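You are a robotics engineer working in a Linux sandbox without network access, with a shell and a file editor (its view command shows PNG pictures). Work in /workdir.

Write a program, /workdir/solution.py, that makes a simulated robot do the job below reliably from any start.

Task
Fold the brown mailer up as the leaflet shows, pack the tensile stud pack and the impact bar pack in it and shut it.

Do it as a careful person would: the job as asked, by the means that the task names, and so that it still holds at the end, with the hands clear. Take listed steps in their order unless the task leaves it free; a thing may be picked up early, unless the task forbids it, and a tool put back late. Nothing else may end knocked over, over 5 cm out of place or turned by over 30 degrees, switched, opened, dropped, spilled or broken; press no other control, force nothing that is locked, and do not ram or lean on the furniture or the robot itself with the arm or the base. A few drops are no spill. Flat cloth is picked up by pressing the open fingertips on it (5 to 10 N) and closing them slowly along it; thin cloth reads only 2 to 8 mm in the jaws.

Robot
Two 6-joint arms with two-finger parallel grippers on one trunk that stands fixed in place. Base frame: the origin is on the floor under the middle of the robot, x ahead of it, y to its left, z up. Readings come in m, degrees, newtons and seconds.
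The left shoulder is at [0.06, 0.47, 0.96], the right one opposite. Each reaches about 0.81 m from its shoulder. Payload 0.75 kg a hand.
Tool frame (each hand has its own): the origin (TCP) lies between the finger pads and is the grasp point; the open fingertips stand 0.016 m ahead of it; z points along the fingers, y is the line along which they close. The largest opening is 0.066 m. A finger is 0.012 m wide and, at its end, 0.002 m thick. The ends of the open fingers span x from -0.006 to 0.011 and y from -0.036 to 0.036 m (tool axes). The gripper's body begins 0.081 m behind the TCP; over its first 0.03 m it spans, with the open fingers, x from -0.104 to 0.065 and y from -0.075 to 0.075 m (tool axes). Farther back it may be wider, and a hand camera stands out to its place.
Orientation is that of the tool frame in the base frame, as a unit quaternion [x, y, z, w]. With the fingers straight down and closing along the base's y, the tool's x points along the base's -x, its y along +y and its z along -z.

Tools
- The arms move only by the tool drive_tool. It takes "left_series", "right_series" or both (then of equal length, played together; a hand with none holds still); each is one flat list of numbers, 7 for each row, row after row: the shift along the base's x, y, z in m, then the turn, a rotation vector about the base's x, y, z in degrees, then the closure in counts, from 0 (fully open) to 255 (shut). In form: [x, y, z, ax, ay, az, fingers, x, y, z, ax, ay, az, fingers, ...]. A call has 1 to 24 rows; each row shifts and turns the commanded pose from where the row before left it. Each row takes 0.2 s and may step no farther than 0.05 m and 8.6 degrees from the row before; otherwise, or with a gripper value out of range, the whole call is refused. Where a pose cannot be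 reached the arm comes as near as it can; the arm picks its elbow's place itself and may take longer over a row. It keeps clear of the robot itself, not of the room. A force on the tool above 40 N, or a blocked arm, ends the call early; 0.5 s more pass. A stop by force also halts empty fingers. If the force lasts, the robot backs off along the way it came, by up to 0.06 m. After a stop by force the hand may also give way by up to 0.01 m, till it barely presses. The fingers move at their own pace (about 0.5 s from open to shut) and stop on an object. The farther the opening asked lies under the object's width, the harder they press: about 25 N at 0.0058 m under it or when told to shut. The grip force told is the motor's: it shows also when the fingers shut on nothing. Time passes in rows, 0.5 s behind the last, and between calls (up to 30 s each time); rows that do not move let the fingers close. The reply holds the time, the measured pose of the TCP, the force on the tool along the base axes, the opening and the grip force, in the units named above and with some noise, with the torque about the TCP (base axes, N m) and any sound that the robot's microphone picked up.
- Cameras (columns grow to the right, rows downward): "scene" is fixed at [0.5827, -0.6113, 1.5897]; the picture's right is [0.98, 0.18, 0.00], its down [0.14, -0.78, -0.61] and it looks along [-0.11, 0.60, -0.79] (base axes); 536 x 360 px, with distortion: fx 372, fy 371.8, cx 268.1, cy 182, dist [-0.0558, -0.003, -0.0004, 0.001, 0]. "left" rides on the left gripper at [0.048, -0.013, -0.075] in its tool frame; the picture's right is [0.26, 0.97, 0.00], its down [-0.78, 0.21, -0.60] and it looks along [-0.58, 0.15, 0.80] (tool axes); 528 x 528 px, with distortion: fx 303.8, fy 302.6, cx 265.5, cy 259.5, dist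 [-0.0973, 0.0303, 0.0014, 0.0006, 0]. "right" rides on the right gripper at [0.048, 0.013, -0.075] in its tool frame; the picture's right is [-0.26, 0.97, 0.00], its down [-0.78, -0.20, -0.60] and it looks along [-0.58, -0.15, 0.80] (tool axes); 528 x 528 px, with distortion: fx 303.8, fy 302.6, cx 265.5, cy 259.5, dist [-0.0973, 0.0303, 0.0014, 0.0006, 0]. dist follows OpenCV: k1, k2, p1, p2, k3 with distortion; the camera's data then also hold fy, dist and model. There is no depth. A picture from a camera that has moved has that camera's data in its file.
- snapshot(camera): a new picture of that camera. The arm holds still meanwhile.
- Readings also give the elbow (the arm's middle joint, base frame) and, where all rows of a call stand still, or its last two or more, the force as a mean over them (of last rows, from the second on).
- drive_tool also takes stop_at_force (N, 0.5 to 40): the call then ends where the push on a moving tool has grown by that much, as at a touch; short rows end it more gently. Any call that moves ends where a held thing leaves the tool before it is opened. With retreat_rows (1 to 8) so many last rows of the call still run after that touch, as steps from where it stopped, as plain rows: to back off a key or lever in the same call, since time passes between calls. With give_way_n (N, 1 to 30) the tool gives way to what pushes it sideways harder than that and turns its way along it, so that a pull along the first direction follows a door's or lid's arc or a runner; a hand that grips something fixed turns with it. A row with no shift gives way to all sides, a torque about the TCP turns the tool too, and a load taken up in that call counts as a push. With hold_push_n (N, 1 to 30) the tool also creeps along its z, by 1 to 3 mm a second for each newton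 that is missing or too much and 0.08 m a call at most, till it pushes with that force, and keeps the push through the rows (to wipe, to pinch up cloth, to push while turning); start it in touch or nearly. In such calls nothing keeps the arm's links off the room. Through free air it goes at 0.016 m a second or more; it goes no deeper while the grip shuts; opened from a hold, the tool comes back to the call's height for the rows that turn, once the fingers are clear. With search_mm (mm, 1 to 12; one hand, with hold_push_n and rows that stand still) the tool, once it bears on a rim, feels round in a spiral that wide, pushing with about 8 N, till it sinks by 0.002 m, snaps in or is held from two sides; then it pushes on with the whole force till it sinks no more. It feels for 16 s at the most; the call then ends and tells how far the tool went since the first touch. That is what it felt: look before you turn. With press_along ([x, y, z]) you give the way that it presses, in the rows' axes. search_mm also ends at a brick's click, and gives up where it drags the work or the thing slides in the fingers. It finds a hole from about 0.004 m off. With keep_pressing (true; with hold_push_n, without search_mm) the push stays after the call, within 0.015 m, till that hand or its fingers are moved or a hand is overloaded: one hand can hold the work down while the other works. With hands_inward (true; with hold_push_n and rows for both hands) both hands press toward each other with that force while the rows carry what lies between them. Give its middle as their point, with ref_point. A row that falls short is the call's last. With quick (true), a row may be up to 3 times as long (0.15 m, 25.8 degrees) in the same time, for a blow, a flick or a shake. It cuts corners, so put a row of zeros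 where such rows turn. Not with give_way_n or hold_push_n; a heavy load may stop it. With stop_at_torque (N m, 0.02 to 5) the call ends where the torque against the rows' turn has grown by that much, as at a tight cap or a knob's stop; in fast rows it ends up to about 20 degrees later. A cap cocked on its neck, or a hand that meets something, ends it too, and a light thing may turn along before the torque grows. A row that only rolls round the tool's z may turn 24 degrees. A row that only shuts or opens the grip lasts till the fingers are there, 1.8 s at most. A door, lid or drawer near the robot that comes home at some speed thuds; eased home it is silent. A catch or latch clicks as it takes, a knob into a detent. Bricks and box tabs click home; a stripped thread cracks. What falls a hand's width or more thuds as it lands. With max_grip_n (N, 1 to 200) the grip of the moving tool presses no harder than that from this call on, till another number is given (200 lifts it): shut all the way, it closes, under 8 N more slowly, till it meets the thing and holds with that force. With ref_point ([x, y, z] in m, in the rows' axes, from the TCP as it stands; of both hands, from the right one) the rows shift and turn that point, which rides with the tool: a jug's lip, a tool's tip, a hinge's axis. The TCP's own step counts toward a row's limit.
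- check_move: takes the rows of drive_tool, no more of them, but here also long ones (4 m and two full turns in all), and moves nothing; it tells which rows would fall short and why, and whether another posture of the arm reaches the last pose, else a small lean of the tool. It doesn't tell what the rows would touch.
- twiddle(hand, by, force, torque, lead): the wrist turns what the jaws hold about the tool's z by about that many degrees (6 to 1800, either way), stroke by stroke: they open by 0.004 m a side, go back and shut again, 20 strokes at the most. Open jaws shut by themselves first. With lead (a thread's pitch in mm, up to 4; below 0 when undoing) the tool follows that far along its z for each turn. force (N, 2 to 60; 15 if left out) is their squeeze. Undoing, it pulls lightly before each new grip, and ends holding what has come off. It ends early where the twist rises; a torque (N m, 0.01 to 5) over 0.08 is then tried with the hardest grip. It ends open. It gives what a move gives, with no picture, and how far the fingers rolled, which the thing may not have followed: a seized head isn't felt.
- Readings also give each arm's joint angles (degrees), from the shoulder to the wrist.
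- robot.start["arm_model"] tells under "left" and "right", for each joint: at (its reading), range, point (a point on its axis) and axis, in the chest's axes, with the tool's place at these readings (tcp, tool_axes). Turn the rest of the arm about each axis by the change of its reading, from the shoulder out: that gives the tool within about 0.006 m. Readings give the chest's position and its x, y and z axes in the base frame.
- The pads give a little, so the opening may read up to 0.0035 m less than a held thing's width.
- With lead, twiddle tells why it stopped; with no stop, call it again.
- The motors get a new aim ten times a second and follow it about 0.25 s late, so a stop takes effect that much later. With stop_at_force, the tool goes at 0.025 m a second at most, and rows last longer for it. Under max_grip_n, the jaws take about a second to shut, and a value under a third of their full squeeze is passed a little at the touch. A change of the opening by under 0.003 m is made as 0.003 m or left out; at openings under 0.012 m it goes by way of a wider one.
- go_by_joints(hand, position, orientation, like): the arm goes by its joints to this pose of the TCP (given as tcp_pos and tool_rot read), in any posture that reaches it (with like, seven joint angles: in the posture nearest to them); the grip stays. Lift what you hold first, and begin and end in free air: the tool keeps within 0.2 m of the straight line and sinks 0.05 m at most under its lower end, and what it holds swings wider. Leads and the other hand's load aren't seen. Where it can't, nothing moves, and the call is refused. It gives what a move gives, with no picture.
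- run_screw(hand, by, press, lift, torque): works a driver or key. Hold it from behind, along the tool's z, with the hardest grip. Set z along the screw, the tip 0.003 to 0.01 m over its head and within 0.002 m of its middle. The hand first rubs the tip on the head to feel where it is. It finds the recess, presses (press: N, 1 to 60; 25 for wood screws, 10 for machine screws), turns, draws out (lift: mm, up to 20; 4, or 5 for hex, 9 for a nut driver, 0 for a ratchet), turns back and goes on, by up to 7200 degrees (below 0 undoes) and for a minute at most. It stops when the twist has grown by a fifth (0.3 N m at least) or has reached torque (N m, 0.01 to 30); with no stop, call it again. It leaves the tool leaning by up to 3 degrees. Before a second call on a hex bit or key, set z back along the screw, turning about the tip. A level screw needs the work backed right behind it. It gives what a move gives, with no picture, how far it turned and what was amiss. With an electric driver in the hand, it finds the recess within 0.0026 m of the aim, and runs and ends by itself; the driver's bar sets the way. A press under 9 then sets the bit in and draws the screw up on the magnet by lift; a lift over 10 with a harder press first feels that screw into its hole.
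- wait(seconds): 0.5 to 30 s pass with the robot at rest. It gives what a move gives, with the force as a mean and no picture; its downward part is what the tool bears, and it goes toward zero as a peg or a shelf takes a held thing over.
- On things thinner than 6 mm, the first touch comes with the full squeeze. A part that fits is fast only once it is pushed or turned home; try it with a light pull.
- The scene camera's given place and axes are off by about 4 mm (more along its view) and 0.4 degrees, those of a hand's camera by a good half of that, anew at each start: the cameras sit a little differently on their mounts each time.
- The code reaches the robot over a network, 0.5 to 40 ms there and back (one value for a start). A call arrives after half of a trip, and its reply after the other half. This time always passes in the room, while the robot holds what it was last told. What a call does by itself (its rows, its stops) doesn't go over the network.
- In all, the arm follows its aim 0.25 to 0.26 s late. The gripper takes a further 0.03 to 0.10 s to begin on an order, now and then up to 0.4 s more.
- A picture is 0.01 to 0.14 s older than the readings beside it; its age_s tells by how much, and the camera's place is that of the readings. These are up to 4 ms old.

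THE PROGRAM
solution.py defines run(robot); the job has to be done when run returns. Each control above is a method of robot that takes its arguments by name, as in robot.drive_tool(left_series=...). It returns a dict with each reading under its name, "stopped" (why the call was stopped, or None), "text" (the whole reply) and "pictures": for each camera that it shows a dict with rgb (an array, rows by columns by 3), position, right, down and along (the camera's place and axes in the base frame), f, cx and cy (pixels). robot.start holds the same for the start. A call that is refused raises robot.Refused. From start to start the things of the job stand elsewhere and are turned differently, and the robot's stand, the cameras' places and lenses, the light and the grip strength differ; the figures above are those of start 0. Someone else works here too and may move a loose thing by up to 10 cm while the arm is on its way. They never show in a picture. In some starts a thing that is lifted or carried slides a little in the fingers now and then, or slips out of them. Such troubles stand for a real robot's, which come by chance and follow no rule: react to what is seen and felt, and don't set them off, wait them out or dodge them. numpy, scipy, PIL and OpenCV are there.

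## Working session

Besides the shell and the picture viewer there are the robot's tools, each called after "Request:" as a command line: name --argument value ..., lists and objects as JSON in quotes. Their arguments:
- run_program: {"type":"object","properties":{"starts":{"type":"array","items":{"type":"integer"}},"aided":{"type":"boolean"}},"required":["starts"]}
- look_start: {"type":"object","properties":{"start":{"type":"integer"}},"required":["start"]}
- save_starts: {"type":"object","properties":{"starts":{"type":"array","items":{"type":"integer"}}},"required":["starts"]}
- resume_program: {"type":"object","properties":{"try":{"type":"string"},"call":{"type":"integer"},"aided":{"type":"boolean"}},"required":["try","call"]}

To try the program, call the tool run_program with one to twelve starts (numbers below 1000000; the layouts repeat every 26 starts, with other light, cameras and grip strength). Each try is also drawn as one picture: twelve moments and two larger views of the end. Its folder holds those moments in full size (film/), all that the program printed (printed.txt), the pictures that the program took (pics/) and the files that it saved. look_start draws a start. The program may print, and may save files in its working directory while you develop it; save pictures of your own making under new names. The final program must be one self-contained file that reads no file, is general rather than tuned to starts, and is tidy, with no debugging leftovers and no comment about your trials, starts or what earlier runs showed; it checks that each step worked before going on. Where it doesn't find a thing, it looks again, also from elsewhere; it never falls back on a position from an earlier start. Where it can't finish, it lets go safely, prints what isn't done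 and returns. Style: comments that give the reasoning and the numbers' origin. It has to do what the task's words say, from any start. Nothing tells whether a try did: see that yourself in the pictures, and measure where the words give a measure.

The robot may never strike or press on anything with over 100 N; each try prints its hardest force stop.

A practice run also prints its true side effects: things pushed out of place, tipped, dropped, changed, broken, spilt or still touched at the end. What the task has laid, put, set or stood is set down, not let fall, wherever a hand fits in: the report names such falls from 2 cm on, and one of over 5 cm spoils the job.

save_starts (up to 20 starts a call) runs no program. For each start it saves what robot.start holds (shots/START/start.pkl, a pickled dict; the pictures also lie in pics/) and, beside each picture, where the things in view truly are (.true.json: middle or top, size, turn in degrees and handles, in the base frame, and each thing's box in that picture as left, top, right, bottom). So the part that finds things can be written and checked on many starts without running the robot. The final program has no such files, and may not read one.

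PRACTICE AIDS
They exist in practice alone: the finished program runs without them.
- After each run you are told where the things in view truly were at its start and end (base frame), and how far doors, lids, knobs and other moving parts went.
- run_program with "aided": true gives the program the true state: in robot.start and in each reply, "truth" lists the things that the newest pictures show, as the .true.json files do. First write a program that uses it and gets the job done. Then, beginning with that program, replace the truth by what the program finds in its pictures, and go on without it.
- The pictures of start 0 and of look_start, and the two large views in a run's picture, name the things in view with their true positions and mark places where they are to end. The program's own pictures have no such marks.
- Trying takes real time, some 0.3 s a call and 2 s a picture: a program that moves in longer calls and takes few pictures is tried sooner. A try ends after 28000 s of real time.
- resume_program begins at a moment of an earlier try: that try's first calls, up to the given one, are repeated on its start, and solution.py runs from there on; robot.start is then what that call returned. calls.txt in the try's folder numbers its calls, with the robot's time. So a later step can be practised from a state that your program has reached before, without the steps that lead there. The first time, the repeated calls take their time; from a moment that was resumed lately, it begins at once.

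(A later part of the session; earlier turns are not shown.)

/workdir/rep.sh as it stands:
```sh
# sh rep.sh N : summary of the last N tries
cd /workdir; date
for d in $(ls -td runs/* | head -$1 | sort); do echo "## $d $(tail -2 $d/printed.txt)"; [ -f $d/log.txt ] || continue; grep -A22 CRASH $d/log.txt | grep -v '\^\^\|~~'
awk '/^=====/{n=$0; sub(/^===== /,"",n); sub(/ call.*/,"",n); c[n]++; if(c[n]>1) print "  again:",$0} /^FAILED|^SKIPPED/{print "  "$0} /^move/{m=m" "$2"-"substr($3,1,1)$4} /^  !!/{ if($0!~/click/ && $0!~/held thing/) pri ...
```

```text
truly, parts that move: brown mailer back wall turns from 90 (shut) to 0 (open) degrees: -0 at the start, -0 to 145.9 on the way, 91.3 at the end; brown mailer lid turns from 90 (shut) to 0 (open) degrees: -0 at the start, -41.5 to 90.9 on the way, 90.9 at the end; brown mailer left lid wing turns from 90 (shut) to 0 (open) degrees: 0 at the start, 0 to 93.5 on the way, 89 at the end; brown mailer left back ear turns from 90 (shut) to 0 (open) degrees: 0 at the start, -25.9 to 152.5 on the way, 89.6 at the end; brown mailer tuck flap turns from 90 (shut) to 0 (open) degrees: -0 at the start, -0 to 118.3 on the way, 88.6 at the end; brown mailer left outer wall turns from 90 (shut) to 0 (open) degrees: 0 at the start, 0 to 90.4 on the way, 89.6 at the end; brown mailer right lid wing turns from 90 (shut) to 0 (open) degrees: 0 at the start, -7.1 to 91.8 on the way, 89 at the end; brown mailer left wall top turns from 90 (shut) to 0 (open) degrees: 0 at the start, -0.2 to 98.2 on the way, 79.8 at the end
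The mailer is folded, packed and shut.

start 184: the program ran to its end; ended at 1554 s after 773 calls; force stops 0; side effects: none; picture: runs/113_start184/film.png
truly, at the start (base frame, m): brown mailer middle [0.339, 0.1, 0.741], turned -67.0 degrees; tensile stud pack middle [0.54, -0.181, 0.756], turned 138.0 degrees; brown mailer inside top [0.342, 0.101, 0.743], turned -67.0 degrees; impact bar pack middle [0.604, -0.11, 0.756], turned 138.0 degrees; brown mailer back wall middle [0.423, 0.135, 0.741], turned to -0.0 degrees (shut 90.0, open 0.0); brown mailer front wall middle [0.255, 0.064, 0.741], turned to 0.0 degrees (shut 90.0, open 0.0); brown mailer left outer wall middle [0.289, 0.218, 0.741], turned to 0.0 degrees (shut 90.0, open 0.0); brown mailer left back ear middle [0.374, 0.247, 0.741], turned to 0.0 degrees (shut 90.0, open 0.0); brown mailer right outer wall middle [0.388, -0.019, 0.741], turned to 0.0 degrees (shut 90.0, open 0.0); brown mailer left front ear middle [0.209, 0.178, 0.741], turned to -0.0 degrees (shut 90.0, open 0.0); brown mailer left wall top middle [0.276, 0.248, 0.741], turned to 0.0 degrees (shut 90.0, open 0.0); brown mailer right back ear middle [0.469, 0.021, 0.741], turned to 0.0 degrees (shut 90.0, open 0.0); brown mailer right front ear middle [0.303, -0.048, 0.741], turned to -0.0 degrees (shut 90.0, open 0.0); brown mailer right wall top middle [0.401, -0.049, 0.741], turned to 0.0 degrees (shut 90.0, open 0.0); brown mailer lid middle [0.505, 0.169, 0.741], turned to -0.0 degrees (shut 90.0, open 0.0); brown mailer left inner wall middle [0.264, 0.278, 0.741], turned to 0.0 degrees (shut 90.0, open 0.0)
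truly, at the end (base frame, m): brown mailer left wall top middle [0.357, 0.166, 0.801], turned to 80.1 degrees (shut 90.0, open 0.0); brown mailer left outer wall middle [0.356, 0.17, 0.771], turned to 89.6 degrees (shut 90.0, open 0.0); brown mailer left lid wing middle [0.358, 0.158, 0.776], turned to 89.0 degrees (shut 90.0, open 0.0); brown mailer left inner wall middle [0.357, 0.162, 0.773], turned to 99.1 degrees (shut 90.0, open 0.0); brown mailer lid middle [0.368, 0.072, 0.798], turned to 91.0 degrees (shut 90.0, open 0.0); brown mailer front wall middle [0.306, 0.065, 0.771], turned to 89.2 degrees (shut 90.0, open 0.0); brown mailer back wall middle [0.428, 0.079, 0.771], turned to 91.2 degrees (shut 90.0, open 0.0); brown mailer right wall top middle [0.379, -0.023, 0.801], turned to 80.0 degrees (shut 90.0, open 0.0); brown mailer right outer wall middle [0.379, -0.026, 0.771], turned to 89.6 degrees (shut 90.0, open 0.0); mailer leaflet middle [0.619, 0.448, 0.873], turned -40.0 degrees; brown mailer right inner wall middle [0.378, -0.019, 0.773], turned to 99.2 degrees (shut 90.0, open 0.0); brown mailer right lid wing middle [0.378, -0.015, 0.776], turned to 89.0 degrees (shut 90.0, open 0.0); dispatch board middle [0.572, -0.146, 0.744], turned 138.0 degrees
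truly, parts that move: brown mailer back wall turns from 90 (shut) to 0 (open) degrees: -0 at the start, -0 to 147 on the way, 91.2 at the end; brown mailer front wall turns from 90 (shut) to 0 (open) degrees: 0 at the start, 0 to 143.1 on the way, 89.2 at the end; brown mailer left outer wall turns from 90 (shut) to 0 (open) degrees: 0 at the start, 0 to 90.4 on the way, 89.6 at the end; brown mailer left back ear turns from 90 (shut) to 0 (open) degrees: 0 at the start, -27.9 to 152.8 on the way, 89.6 at the end; brown mailer right outer wall turns from 90 (shut) to 0 (open) degrees: 0 at the start, 0 to 90.4 on the way, 89.6 at the end; brown mailer left front ear turns from 90 (shut) to 0 (open) degrees: -0 at the start, -17.8 to 156.1 on the way, 89.5 at the end; brown mailer left wall top turns from 90 (shut) to 0 (open) degrees: 0 at the start, 0 to 98.3 on the way, 80.1 at the end; brown mailer right back ear turns from 90 (shut) to 0 (open) degrees: 0 at the start, -27.9 to 147.5 on the way, 89.6 at the end
The mailer is folded, packed and shut.

start 185: the program ran to its end; ended at 1697 s after 832 calls; force stops 0; side effects: none; picture: runs/113_start185/film.png
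truly, at the start (base frame, m): brown mailer middle [0.346, 0.182, 0.741], turned -46.0 degrees; tensile stud pack middle [0.524, -0.091, 0.756], turned 135.0 degrees; brown mailer inside top [0.349, 0.185, 0.743], turned -46.0 degrees; impact bar pack middle [0.591, -0.023, 0.756], turned 135.0 degrees; brown mailer back wall middle [0.412, 0.245, 0.741], turned to -0.0 degrees (shut 90.0, open 0.0); brown mailer left back ear middle [0.327, 0.333, 0.741], turned to 0.0 degrees (shut 90.0, open 0.0); brown mailer lid middle [0.477, 0.306, 0.741], turned to -0.0 degrees (shut 90.0, open 0.0); brown mailer left lid wing middle [0.403, 0.386, 0.741], turned to 0.0 degrees (shut 90.0, open 0.0); brown mailer left outer wall middle [0.258, 0.275, 0.741], turned to 0.0 degrees (shut 90.0, open 0.0); brown mailer left wall top middle [0.235, 0.299, 0.741], turned to 0.0 degrees (shut 90.0, open 0.0); brown mailer right back ear middle [0.495, 0.155, 0.741], turned to 0.0 degrees (shut 90.0, open 0.0); brown mailer tuck flap middle [0.539, 0.365, 0.741], turned to -0.0 degrees (shut 90.0, open 0.0); brown mailer right lid wing middle [0.552, 0.228, 0.741], turned to 0.0 degrees (shut 90.0, open 0.0); brown mailer left inner wall middle [0.213, 0.322, 0.741], turned to 0.0 degrees (shut 90.0, open 0.0); brown mailer front wall middle [0.28, 0.12, 0.741], turned to 0.0 degrees (shut 90.0, open 0.0); brown mailer right outer wall middle [0.434, 0.089, 0.741], turned to 0.0 degrees (shut 90.0, open 0.0)
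truly, at the end (base frame, m): brown mailer left wall top middle [0.357, 0.158, 0.801], turned to 80.0 degrees (shut 90.0, open 0.0); brown mailer left outer wall middle [0.357, 0.162, 0.771], turned to 89.6 degrees (shut 90.0, open 0.0); brown mailer left lid wing middle [0.358, 0.151, 0.776], turned to 88.9 degrees (shut 90.0, open 0.0); brown mailer left inner wall middle [0.358, 0.155, 0.773], turned to 99.3 degrees (shut 90.0, open 0.0); brown mailer lid middle [0.372, 0.064, 0.798], turned to 90.9 degrees (shut 90.0, open 0.0); brown mailer front wall middle [0.31, 0.055, 0.771], turned to 89.2 degrees (shut 90.0, open 0.0); brown mailer back wall middle [0.432, 0.073, 0.771], turned to 91.2 degrees (shut 90.0, open 0.0); brown mailer right wall top middle [0.386, -0.03, 0.801], turned to 80.3 degrees (shut 90.0, open 0.0); brown mailer right outer wall middle [0.386, -0.033, 0.771], turned to 89.6 degrees (shut 90.0, open 0.0); brown mailer right inner wall middle [0.385, -0.026, 0.773], turned to 98.9 degrees (shut 90.0, open 0.0); mailer leaflet middle [0.635, 0.531, 0.873], turned -37.0 degrees; dispatch board middle [0.577, -0.077, 0.744], turned 136.0 degrees
truly, parts that move: brown mailer back wall turns from 90 (shut) to 0 (open) degrees: -0 at the start, -0 to 147 on the way, 91.2 at the end; brown mailer left back ear turns from 90 (shut) to 0 (open) degrees: 0 at the start, -27.9 to 154.3 on the way, 89.6 at the end; brown mailer lid turns from 90 (shut) to 0 (open) degrees: -0 at the start, -39.9 to 90.9 on the way, 90.9 at the end; brown mailer left lid wing turns from 90 (shut) to 0 (open) degrees: 0 at the start, 0 to 92.8 on the way, 88.9 at the end; brown mailer left outer wall turns from 90 (shut) to 0 (open) degrees: 0 at the start, 0 to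 90.5 on the way, 89.6 at the end; brown mailer left wall top turns from 90 (shut) to 0 (open) degrees: 0 at the start, -0.1 to 98.2 on the way, 80 at the end; brown mailer right back ear turns from 90 (shut) to 0 (open) degrees: 0 at the start, -27.9 to 149.8 on the way, 89.6 at the end; brown mailer tuck flap turns from 90 (shut) to 0 (open) degrees: -0 at the start, -0 to 119.9 on the way, 88.7 at the end
The mailer is folded, packed and shut.

start 186: the program ran to its end; ended at 1068 s after 540 calls; force stops 0; side effects: none; picture: runs/113_start186/film.png
truly, at the start (base frame, m): brown mailer middle [0.371, 0.027, 0.741], turned -53.0 degrees; tensile stud pack middle [0.647, -0.148, 0.756], turned -17.0 degrees; brown mailer inside top [0.375, 0.029, 0.743], turned -53.0 degrees; impact bar pack middle [0.62, -0.24, 0.756], turned -17.0 degrees; brown mailer right front ear middle [0.374, -0.125, 0.741], turned to -0.0 degrees (shut 90.0, open 0.0); brown mailer right inner wall middle [0.488, -0.127, 0.741], turned to 0.0 degrees (shut 90.0, open 0.0); brown mailer right wall top middle [0.469, -0.101, 0.741], turned to 0.0 degrees (shut 90.0, open 0.0); brown mailer left outer wall middle [0.294, 0.129, 0.741], turned to 0.0 degrees (shut 90.0, open 0.0); brown mailer left back ear middle [0.369, 0.179, 0.741], turned to 0.0 degrees (shut 90.0, open 0.0); brown mailer right outer wall middle [0.449, -0.075, 0.741], turned to 0.0 degrees (shut 90.0, open 0.0); brown mailer left wall top middle [0.274, 0.155, 0.741], turned to 0.0 degrees (shut 90.0, open 0.0); brown mailer left inner wall middle [0.255, 0.181, 0.741], turned to 0.0 degrees (shut 90.0, open 0.0); brown mailer left front ear middle [0.226, 0.07, 0.741], turned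 to -0.0 degrees (shut 90.0, open 0.0); brown mailer back wall middle [0.444, 0.082, 0.741], turned to -0.0 degrees (shut 90.0, open 0.0); brown mailer left lid wing middle [0.451, 0.224, 0.741], turned to 0.0 degrees (shut 90.0, open 0.0); brown mailer front wall middle [0.299, -0.028, 0.741], turned to 0.0 degrees (shut 90.0, open 0.0)
truly, at the end (base frame, m): brown mailer middle [0.374, 0.035, 0.742], turned -86.0 degrees; tensile stud pack middle [0.619, -0.341, 0.748], turned -21.0 degrees; brown mailer inside top [0.378, 0.035, 0.743], turned -86.0 degrees; impact bar pack middle [0.617, -0.249, 0.756], turned -25.0 degrees; brown mailer left lid wing middle [0.487, 0.151, 0.845], turned to 1.3 degrees (shut 90.0, open 0.0); brown mailer left inner wall middle [0.361, 0.227, 0.742], turned to -0.0 degrees (shut 90.0, open 0.0); brown mailer left wall top middle [0.363, 0.195, 0.742], turned to 0.1 degrees (shut 90.0, open 0.0); brown mailer left back ear middle [0.414, 0.13, 0.778], turned to 94.5 degrees (shut 90.0, open 0.0); brown mailer right lid wing middle [0.502, -0.066, 0.845], turned to 0.7 degrees (shut 90.0, open 0.0); brown mailer left front ear middle [0.295, 0.152, 0.768], turned to -4.7 degrees (shut 90.0, open 0.0); brown mailer right front ear middle [0.339, -0.062, 0.776], turned to 91.8 degrees (shut 90.0, open 0.0); brown mailer left outer wall middle [0.366, 0.162, 0.742], turned to 0.5 degrees (shut 90.0, open 0.0); brown mailer right inner wall middle [0.388, -0.158, 0.742], turned to -0.0 degrees (shut 90.0, open 0.0); brown mailer right back ear middle [0.427, -0.057, 0.778], turned to 88.7 degrees (shut 90.0, open 0.0); brown mailer right wall top middle [0.386, -0.126, 0.742], turned to 0.0 degrees (shut 90.0, open 0.0); brown mailer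 right outer wall middle [0.383, -0.093, 0.742], turned to -0.0 degrees (shut 90.0, open 0.0)
truly, parts that move: brown mailer right front ear turns from 90 (shut) to 0 (open) degrees: -0 at the start, -21.3 to 153.6 on the way, 91.8 at the end; brown mailer right inner wall turns from 90 (shut) to 0 (open) degrees: 0 at the start, 0 to 0 on the way, -0 at the end; brown mailer right wall top turns from 90 (shut) to 0 (open) degrees: 0 at the start, 0 to 0.1 on the way, 0 at the end; brown mailer left outer wall turns from 90 (shut) to 0 (open) degrees: 0 at the start, 0 to 2.7 on the way, 0.5 at the end; brown mailer left back ear turns from 90 (shut) to 0 (open) degrees: 0 at the start, -27.9 to 157.6 on the way, 94.5 at the end; brown mailer right outer wall turns from 90 (shut) to 0 (open) degrees: 0 at the start, 0 to 2.8 on the way, -0 at the end; brown mailer left wall top turns from 90 (shut) to 0 (open) degrees: 0 at the start, 0 to 0.1 on the way, 0.1 at the end; brown mailer left inner wall turns from 90 (shut) to 0 (open) degrees: 0 at the start, 0 to 0 on the way, -0 at the end
Stopped: there is no room to take hold of the mailer. Not done: fold the left ears in; roll the right wall in; roll the left wall in; pack the tensile stud pack; pack the impact bar pack; fold the wings in; tuck the flap in; shut the lid.

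start 187: the program ran to its end; ended at 1712 s after 862 calls; force stops 0; side effects: none; picture: runs/113_start187/film.png
truly, at the start (base frame, m): brown mailer middle [0.304, 0.164, 0.741], turned -47.0 degrees; tensile stud pack middle [0.616, -0.078, 0.756], turned -97.0 degrees; brown mailer inside top [0.307, 0.167, 0.743], turned -47.0 degrees; impact bar pack middle [0.521, -0.067, 0.756], turned -97.0 degrees; brown mailer back wall middle [0.37, 0.227, 0.741], turned to -0.0 degrees (shut 90.0, open 0.0); brown mailer lid middle [0.435, 0.288, 0.741], turned to -0.0 degrees (shut 90.0, open 0.0); brown mailer left back ear middle [0.285, 0.314, 0.741], turned to 0.0 degrees (shut 90.0, open 0.0); brown mailer right back ear middle [0.454, 0.137, 0.741], turned to 0.0 degrees (shut 90.0, open 0.0); brown mailer left lid wing middle [0.361, 0.368, 0.741], turned to 0.0 degrees (shut 90.0, open 0.0); brown mailer left outer wall middle [0.216, 0.257, 0.741], turned to 0.0 degrees (shut 90.0, open 0.0); brown mailer right lid wing middle [0.511, 0.21, 0.741], turned to 0.0 degrees (shut 90.0, open 0.0); brown mailer right outer wall middle [0.392, 0.071, 0.741], turned to 0.0 degrees (shut 90.0, open 0.0); brown mailer front wall middle [0.239, 0.101, 0.741], turned to 0.0 degrees (shut 90.0, open 0.0); brown mailer left wall top middle [0.194, 0.281, 0.741], turned to 0.0 degrees (shut 90.0, open 0.0); brown mailer right wall top middle [0.415, 0.047, 0.741], turned to 0.0 degrees (shut 90.0, open 0.0); brown mailer tuck flap middle [0.497, 0.347, 0.741], turned to -0.0 degrees (shut 90.0, open 0.0)
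truly, at the end (base frame, m): brown mailer left wall top middle [0.354, 0.151, 0.801], turned to 80.5 degrees (shut 90.0, open 0.0); brown mailer left outer wall middle [0.354, 0.154, 0.771], turned to 89.6 degrees (shut 90.0, open 0.0); brown mailer left lid wing middle [0.354, 0.143, 0.776], turned to 89.0 degrees (shut 90.0, open 0.0); brown mailer left inner wall middle [0.354, 0.147, 0.773], turned to 98.7 degrees (shut 90.0, open 0.0); brown mailer lid middle [0.364, 0.056, 0.798], turned to 91.0 degrees (shut 90.0, open 0.0); brown mailer right wall top middle [0.373, -0.039, 0.801], turned to 80.3 degrees (shut 90.0, open 0.0); brown mailer front wall middle [0.302, 0.05, 0.771], turned to 89.2 degrees (shut 90.0, open 0.0); brown mailer tuck flap middle [0.305, 0.05, 0.77], turned to 88.6 degrees (shut 90.0, open 0.0); brown mailer back wall middle [0.424, 0.062, 0.771], turned to 91.2 degrees (shut 90.0, open 0.0); brown mailer right outer wall middle [0.373, -0.042, 0.771], turned to 89.6 degrees (shut 90.0, open 0.0); brown mailer right inner wall middle [0.373, -0.035, 0.773], turned to 99.0 degrees (shut 90.0, open 0.0); mailer leaflet middle [0.633, 0.447, 0.873], turned -47.0 degrees; dispatch board middle [0.563, -0.092, 0.744], turned -100.0 degrees
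truly, parts that move: brown mailer back wall turns from 90 (shut) to 0 (open) degrees: -0 at the start, -0 to 146.4 on the way, 91.2 at the end; brown mailer lid turns from 90 (shut) to 0 (open) degrees: -0 at the start, -42.4 to 91 on the way, 91 at the end; brown mailer left back ear turns from 90 (shut) to 0 (open) degrees: 0 at the start, -27.9 to 154 on the way, 89.6 at the end; brown mailer right back ear turns from 90 (shut) to 0 (open) degrees: 0 at the start, -27.9 to 150.2 on the way, 89.6 at the end; brown mailer left lid wing turns from 90 (shut) to 0 (open) degrees: 0 at the start, 0 to 93.3 on the way, 89 at the end; brown mailer left outer wall turns from 90 (shut) to 0 (open) degrees: 0 at the start, 0 to 90.5 on the way, 89.6 at the end; brown mailer right lid wing turns from 90 (shut) to 0 (open) degrees: 0 at the start, -7.1 to 91.5 on the way, 89 at the end; brown mailer right outer wall turns from 90 (shut) to 0 (open) degrees: 0 at the start, 0 to 90.4 on the way, 89.6 at the end
The mailer is folded, packed and shut.

start 188: the program ran to its end; ended at 1652 s after 829 calls; force stops 0; side effects: none; picture: runs/113_start188/film.png
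truly, at the start (base frame, m): brown mailer middle [0.348, 0.091, 0.741], turned -61.0 degrees; tensile stud pack middle [0.665, -0.106, 0.756], turned -123.0 degrees; brown mailer inside top [0.351, 0.093, 0.743], turned -61.0 degrees; impact bar pack middle [0.584, -0.054, 0.756], turned -123.0 degrees; brown mailer left outer wall middle [0.286, 0.203, 0.741], turned to 0.0 degrees (shut 90.0, open 0.0); brown mailer left wall top middle [0.27, 0.231, 0.741], turned to 0.0 degrees (shut 90.0, open 0.0); brown mailer left back ear middle [0.367, 0.241, 0.741], turned to 0.0 degrees (shut 90.0, open 0.0); brown mailer left front ear middle [0.21, 0.154, 0.741], turned to -0.0 degrees (shut 90.0, open 0.0); brown mailer back wall middle [0.428, 0.135, 0.741], turned to -0.0 degrees (shut 90.0, open 0.0); brown mailer front wall middle [0.268, 0.047, 0.741], turned to 0.0 degrees (shut 90.0, open 0.0); brown mailer left inner wall middle [0.254, 0.26, 0.741], turned to 0.0 degrees (shut 90.0, open 0.0); brown mailer left lid wing middle [0.454, 0.274, 0.741], turned to 0.0 degrees (shut 90.0, open 0.0); brown mailer lid middle [0.506, 0.178, 0.741], turned to -0.0 degrees (shut 90.0, open 0.0); brown mailer right outer wall middle [0.41, -0.021, 0.741], turned to 0.0 degrees (shut 90.0, open 0.0); brown mailer right back ear middle [0.486, 0.027, 0.741], turned to 0.0 degrees (shut 90.0, open 0.0); brown mailer right front ear middle [0.329, -0.06, 0.741], turned to -0.0 degrees (shut 90.0, open 0.0)
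truly, at the end (base frame, m): brown mailer left wall top middle [0.348, 0.149, 0.801], turned to 79.8 degrees (shut 90.0, open 0.0); brown mailer left outer wall middle [0.347, 0.153, 0.771], turned to 89.6 degrees (shut 90.0, open 0.0); brown mailer left lid wing middle [0.348, 0.142, 0.776], turned to 89.0 degrees (shut 90.0, open 0.0); brown mailer left inner wall middle [0.348, 0.146, 0.773], turned to 99.4 degrees (shut 90.0, open 0.0); brown mailer lid middle [0.359, 0.055, 0.798], turned to 91.0 degrees (shut 90.0, open 0.0); brown mailer right wall top middle [0.37, -0.04, 0.801], turned to 80.6 degrees (shut 90.0, open 0.0); brown mailer back wall middle [0.419, 0.062, 0.771], turned to 91.3 degrees (shut 90.0, open 0.0); brown mailer front wall middle [0.297, 0.048, 0.771], turned to 89.2 degrees (shut 90.0, open 0.0); brown mailer right outer wall middle [0.37, -0.043, 0.771], turned to 89.6 degrees (shut 90.0, open 0.0); brown mailer right inner wall middle [0.369, -0.036, 0.773], turned to 98.7 degrees (shut 90.0, open 0.0); mailer leaflet middle [0.648, 0.442, 0.873], turned -62.0 degrees
truly, parts that move: brown mailer left outer wall turns from 90 (shut) to 0 (open) degrees: 0 at the start, 0 to 90.5 on the way, 89.6 at the end; brown mailer left wall top turns from 90 (shut) to 0 (open) degrees: 0 at the start, -0.1 to 98.2 on the way, 79.8 at the end; brown mailer left back ear turns from 90 (shut) to 0 (open) degrees: 0 at the start, -27.9 to 153.5 on the way, 89.6 at the end; brown mailer left front ear turns from 90 (shut) to 0 (open) degrees: -0 at the start, -21.7 to 155.8 on the way, 89.5 at the end; brown mailer back wall turns from 90 (shut) to 0 (open) degrees: -0 at the start, -0 to 146.4 on the way, 91.3 at the end; brown mailer front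 wall turns from 90 (shut) to 0 (open) degrees: 0 at the start, -0.1 to 144.1 on the way, 89.2 at the end; brown mailer left inner wall turns from 90 (shut) to 0 (open) degrees: 0 at the start, -0.1 to 110.4 on the way, 99.4 at the end; brown mailer left lid wing turns from 90 (shut) to 0 (open) degrees: 0 at the start, 0 to 91.6 on the way, 89 at the end
The mailer is folded, packed and shut.

start 189: the program ran to its end; ended at 1613 s after 810 calls; force stops 0; side effects: none; picture: runs/113_start189/film.png
truly, at the start (base frame, m): brown mailer middle [0.298, 0.138, 0.741], turned -23.0 degrees; tensile stud pack middle [0.596, -0.137, 0.756], turned -166.0 degrees; brown mailer inside top [0.299, 0.142, 0.743], turned -23.0 degrees; impact bar pack middle [0.573, -0.044, 0.756], turned -166.0 degrees; brown mailer right lid wing middle [0.469, 0.263, 0.741], turned to 0.0 degrees (shut 90.0, open 0.0); mailer leaflet middle [0.57, 0.499, 0.873], turned -34.0 degrees; brown mailer tuck flap middle [0.401, 0.383, 0.741], turned to -0.0 degrees (shut 90.0, open 0.0); brown mailer lid middle [0.368, 0.304, 0.741], turned to -0.0 degrees (shut 90.0, open 0.0); brown mailer right back ear middle [0.445, 0.173, 0.741], turned to 0.0 degrees (shut 90.0, open 0.0); brown mailer back wall middle [0.333, 0.222, 0.741], turned to -0.0 degrees (shut 90.0, open 0.0); brown mailer left lid wing middle [0.268, 0.348, 0.741], turned to 0.0 degrees (shut 90.0, open 0.0); brown mailer right outer wall middle [0.416, 0.088, 0.741], turned to 0.0 degrees (shut 90.0, open 0.0); brown mailer right wall top middle [0.446, 0.075, 0.741], turned to 0.0 degrees (shut 90.0, open 0.0); brown mailer right front ear middle [0.375, 0.008, 0.741], turned to -0.0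 degrees (shut 90.0, open 0.0); brown mailer front wall middle [0.262, 0.054, 0.741], turned to 0.0 degrees (shut 90.0, open 0.0); brown mailer right inner wall middle [0.476, 0.063, 0.741], turned to 0.0 degrees (shut 90.0, open 0.0)
truly, at the end (base frame, m): brown mailer left wall top middle [0.362, 0.148, 0.801], turned to 80.1 degrees (shut 90.0, open 0.0); brown mailer left outer wall middle [0.361, 0.151, 0.771], turned to 89.6 degrees (shut 90.0, open 0.0); brown mailer left lid wing middle [0.363, 0.14, 0.776], turned to 88.9 degrees (shut 90.0, open 0.0); brown mailer left inner wall middle [0.363, 0.144, 0.773], turned to 99.2 degrees (shut 90.0, open 0.0); brown mailer lid middle [0.378, 0.054, 0.798], turned to 91.0 degrees (shut 90.0, open 0.0); brown mailer right wall top middle [0.394, -0.04, 0.801], turned to 80.1 degrees (shut 90.0, open 0.0); brown mailer front wall middle [0.317, 0.043, 0.771], turned to 89.2 degrees (shut 90.0, open 0.0); brown mailer back wall middle [0.438, 0.064, 0.771], turned to 91.2 degrees (shut 90.0, open 0.0); brown mailer tuck flap middle [0.32, 0.044, 0.77], turned to 88.6 degrees (shut 90.0, open 0.0); mailer leaflet middle [0.57, 0.499, 0.873], turned -34.0 degrees; brown mailer right outer wall middle [0.395, -0.043, 0.771], turned to 89.6 degrees (shut 90.0, open 0.0); brown mailer right inner wall middle [0.393, -0.036, 0.773], turned to 99.1 degrees (shut 90.0, open 0.0); dispatch board middle [0.584, -0.09, 0.744], turned -166.0 degrees
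truly, parts that move: brown mailer right lid wing turns from 90 (shut) to 0 (open) degrees: 0 at the start, 0 to 91.8 on the way, 88.9 at the end; brown mailer tuck flap turns from 90 (shut) to 0 (open) degrees: -0 at the start, -0.4 to 123 on the way, 88.6 at the end; brown mailer lid turns from 90 (shut) to 0 (open) degrees: -0 at the start, -42.2 to 91 on the way, 91 at the end; brown mailer right back ear turns from 90 (shut) to 0 (open) degrees: 0 at the start, -10.7 to 149.1 on the way, 89.6 at the end; brown mailer back wall turns from 90 (shut) to 0 (open) degrees: -0 at the start, -0 to 145.6 on the way, 91.2 at the end; brown mailer left lid wing turns from 90 (shut) to 0 (open) degrees: 0 at the start, -3 to 93.1 on the way, 88.9 at the end; brown mailer right outer wall turns from 90 (shut) to 0 (open) degrees: 0 at the start, 0 to 90.4 on the way, 89.6 at the end; brown mailer right wall top turns from 90 (shut) to 0 (open) degrees: 0 at the start, 0 to 98.2 on the way, 80.1 at the end
The mailer is folded, packed and shut.
```

```bash
cd /workdir && sh rep.sh 12 2>&1 | cut -c1-260 | head -150; ls runs/113_start181 runs/113_start186 | head -80
```

```text
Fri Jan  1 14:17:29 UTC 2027
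## runs/113_start178 The mailer is folded, packed and shut.
  moves: in-i14 nudge-t45 nudge-t57 nudge-t9 aside-t12 in-t30 in-t39 in-i11
  look 789 box [372.4  66.3 -82.4] front=89 back=92 lid=87 tuck=89 lfe=90 lbe=90 low=89 lwt=80 liw=99 lw=88 rfe=90 rbe=90 row=89 rwt=80 riw=99 rw=86
## runs/113_start179 The mailer is folded, packed and shut.
  moves: in-t31 aside-i6 in-i7 in-t25 in-i10
  look 732 box [377.7  67.9 -84.7] front=89 back=91 lid=92 tuck=89 lfe=90 lbe=90 low=88 lwt=80 liw=99 lw=87 rfe=90 rbe=90 row=89 rwt=80 riw=99 rw=88
## runs/113_start180 The mailer is folded, packed and shut.
  moves: aside-i8 in-i23 nudge-t48 aside-t58 in-t69 in-t67 aside-i3 in-i11
  look 869 box [362.7  43.3 -82.1] front=89 back=90 lid=92 tuck=89 lfe=90 lbe=90 low=88 lwt=80 liw=99 lw=88 rfe=90 rbe=90 row=90 rwt=81 riw=99 rw=88
## runs/113_start181 Stopped: the right arm cannot reach there. Not done: pack the impact bar pack; fold the wings in; tuck the flap in; shut the lid.
  FAILED 225 the right arm cannot reach there ['action:3554', 'fetch:3155', 'push_along:2913', 'follow:1012', 'move:1005', 'move:660', 'row_to_pose:460', 'need:37']
  again: ===== bring the impact bar pack within reach call 236 t 422
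  FAILED 248 the right arm cannot reach there ['action:3554', 'fetch:3155', 'push_along:2913', 'follow:1012', 'move:1005', 'move:660', 'row_to_pose:460', 'need:37']
  SKIPPED bring the impact bar pack within reach
  FAILED 746 the right arm cannot reach there ['action:3554', 'fetch:3155', 'push_along:2913', 'follow:1012', 'move:1005', 'move:660', 'row_to_pose:460', 'need:37']
  again: ===== pack the impact bar pack call 756 t 1454
  FAILED 768 the right arm cannot reach there ['action:3554', 'fetch:3155', 'push_along:2913', 'follow:1012', 'move:1005', 'move:660', 'row_to_pose:460', 'need:37']
  again: ===== pack the impact bar pack call 778 t 1492
  FAILED 788 the right arm cannot reach there ['action:3554', 'fetch:3155', 'push_along:2913', 'follow:1012', 'move:1005', 'move:660', 'row_to_pose:460', 'need:37']
  again: ===== pack the impact bar pack call 798 t 1526
  FAILED 810 the right arm cannot reach there ['action:3554', 'fetch:3155', 'push_along:2913', 'follow:1012', 'move:1005', 'move:660', 'row_to_pose:460', 'need:37']
  moves: aside-t41 aside-t1 in-t29 nudge-i189 nudge-i189 in-t24 nudge-i194 nudge-i192 nudge-i193 nudge-i192
  look 820 box [386.8  52.3 -86. ] front=89 back=88 lid=-19 lfe=90 lbe=90 low=89 lwt=80 liw=99 rfe=90 rbe=90 row=89 rwt=80 riw=99
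## runs/113_start182 The mailer is folded, packed and shut.
  !! 409 None left hand out of reach, approached as far as the arm can: row 1 (row 1: the arm would meet the robot's body; short by 0.003 m and 0.0 de
  FAILED 409 a row fell short: the arm would meet the robot's body ['action:3554', 'fold_ears:2154', 'arrive:1058', 'settle:1049', 'drive:595', 'after_shortfall:642']
  !! 411 None left hand out of reach, approached as far as the arm can: row 2 (row 2: the arm would meet the robot's body; short by 0.011 m and 0.0 de
  !! 415 None left hand out of reach, approached as far as the arm can: row 2 (row 2: the arm would meet the robot's body; short by 0.005 m and 0.0 de
  again: ===== fold the left ears in call 424 t 848
  moves: in-t32 aside-i13 in-i7 in-t19 in-i6
  look 783 box [379.1  38.8 -82. ] front=88 back=90 lid=92 tuck=89 lfe=90 lbe=90 low=88 lwt=80 liw=99 lw=87 rfe=90 rbe=90 row=90 rwt=80 riw=99 rw=91
## runs/113_start183 The mailer is folded, packed and shut.
  again: ===== shut the lid call 822 t 1690
  moves: aside-t0 in-t28 nudge-i14 nudge-i7 aside-i3 in-i7 in-t29 in-i6
  look 836 box [374.5  65.7 -87.2] front=89 back=90 lid=92 tuck=89 lfe=90 lbe=90 low=89 lwt=80 liw=99 lw=87 rfe=90 rbe=90 row=89 rwt=80 riw=99 rw=88
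## runs/113_start184 The mailer is folded, packed and shut.
  moves: in-t31 nudge-i10 nudge-i6 aside-i9 in-i11 in-t27 in-i10
  look 769 box [364.8  68.4 -83.6] front=89 back=91 lid=91 tuck=89 lfe=90 lbe=90 low=87 lwt=80 liw=99 lw=88 rfe=90 rbe=90 row=89 rwt=81 riw=99 rw=86
## runs/113_start185 The mailer is folded, packed and shut.
  moves: aside-t13 in-t35 nudge-i57 aside-i3 in-i12 in-t35 in-i12
  look 827 box [368.8  66.4 -81.6] front=89 back=90 lid=92 tuck=89 lfe=90 lbe=90 low=88 lwt=80 liw=99 lw=89 rfe=90 rbe=90 row=90 rwt=81 riw=99 rw=87
## runs/113_start186 Stopped: there is no room to take hold of the mailer. Not done: fold the left ears in; roll the right wall in; roll the left wall in; pack the tensile stud pack; pack the impact bar pack; fold the wings in; tuck the flap in; shut the lid.
  !! 90 None left hand out of reach, approached as far as the arm can: row 3 (row 3: joint 6 at its end (1 is at the shoulder); short by 0.006 m and 0
  !! 488 None left hand out of reach, approached as far as the arm can: row 1 (row 1: the arm would meet the robot's body; short by 0.011 m and 1.0 de
  FAILED 488 a row fell short: the arm would meet the robot's body ['action:3554', 'fold_ears:2154', 'arrive:1058', 'settle:1049', 'drive:595', 'after_shortfall:642']
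  !! 489 None left hand out of reach, approached as far as the arm can: row 1 (row 1: the arm would meet the robot's body; short by 0.007 m and 1.0 de
  !! 490 None left hand out of reach, approached as far as the arm can: row 1 (row 1: the arm would meet the robot's body; short by 0.007 m and 1.0 de
  !! 494 None left hand out of reach, approached as far as the arm can: row 2 (row 2: the arm would meet the robot's body; short by 0.011 m and 0.0 de
  !! 496 None left hand out of reach, approached as far as the arm can: row 3 (row 3: the arm would meet the robot's body; short by 0.008 m and 0.0 de
  FAILED 503 there is no room to take hold of the mailer ['position:2601', 'tow_mailer:2568', 'need:37']
  FAILED 514 there is no room to take hold of the mailer ['position:2601', 'tow_mailer:2568', 'need:37']
  FAILED 524 there is no room to take hold of the mailer ['position:2601', 'tow_mailer:2568', 'need:37']
  moves: in-i5 aside-t6 in-t35
  look 534 box [365.8  33.1 -86. ] front=74 back=68 lid=-15 lfe=-5 lbe=95 rfe=91 rbe=88
## runs/113_start187 The mailer is folded, packed and shut.
  again: ===== make room call 108 t 214
  moves: aside-i0 in-i7 aside-t11 in-t29 in-t22 in-i7
  look 858 box [359.   55.  -84.3] front=89 back=90 lid=92 tuck=89 lfe=90 lbe=90 low=89 lwt=80 liw=99 lw=88 rfe=90 rbe=90 row=89 rwt=81 riw=99 rw=88
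## runs/113_start188 The mailer is folded, packed and shut.
  !! 19 None left hand out of reach, approached as far as the arm can: row 2 (row 2: joint 6 at its end (1 is at the shoulder); short by 0.006 m and 0
  FAILED 137 the tensile stud pack is not where it was seen ['action:3554', 'fetch:3161', 'carry:2829']
  again: ===== bring the tensile stud pack within reach call 147 t 278
  !! 747 None right hand out of reach, approached as far as the arm can: row 13 (row 13: the arm would meet the robot's body; short by 0.007 m and 4.0
  FAILED 747 a row fell short: the arm would meet the robot's body ['action:3554', 'tuck_in:3343', 'arrive:1055', 'travel:1038', 'drive:595', 'after_shortfall:642']
  again: ===== tuck the flap in call 759 t 1484
  moves: aside-i7 in-i9 aside-t8 aside-t8 in-t32 in-t26 in-i8
  look 825 box [359.7  55.4 -83. ] front=89 back=91 lid=92 tuck=89 lfe=90 lbe=90 low=89 lwt=81 liw=99 lw=87 rfe=90 rbe=90 row=89 rwt=81 riw=99 rw=86
## runs/113_start189 The mailer is folded, packed and shut.
  again: ===== shut the lid call 793 t 1564
  moves: aside-t1 in-t36 aside-i8 in-i8 in-t28 in-i7
  look 807 box [374.6  55.6 -80.3] front=89 back=91 lid=91 tuck=89 lfe=90 lbe=90 low=89 lwt=80 liw=99 lw=88 rfe=90 rbe=90 row=89 rwt=80 riw=99 rw=86
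runs/113_start181:
calls.txt
film
film.png
log.txt
pics
printed.txt
solution.py
state_156.pkl
state_213.pkl
state_258.pkl
state_312.pkl
state_392.pkl
state_426.pkl
state_504.pkl
state_546.pkl
state_630.pkl
state_687.pkl
state_736.pkl

runs/113_start186:
calls.txt
film
film.png
log.txt
pics
printed.txt
solution.py
state_154.pkl
state_164.pkl
state_200.pkl
state_270.pkl
state_344.pkl
state_395.pkl
state_455.pkl
```

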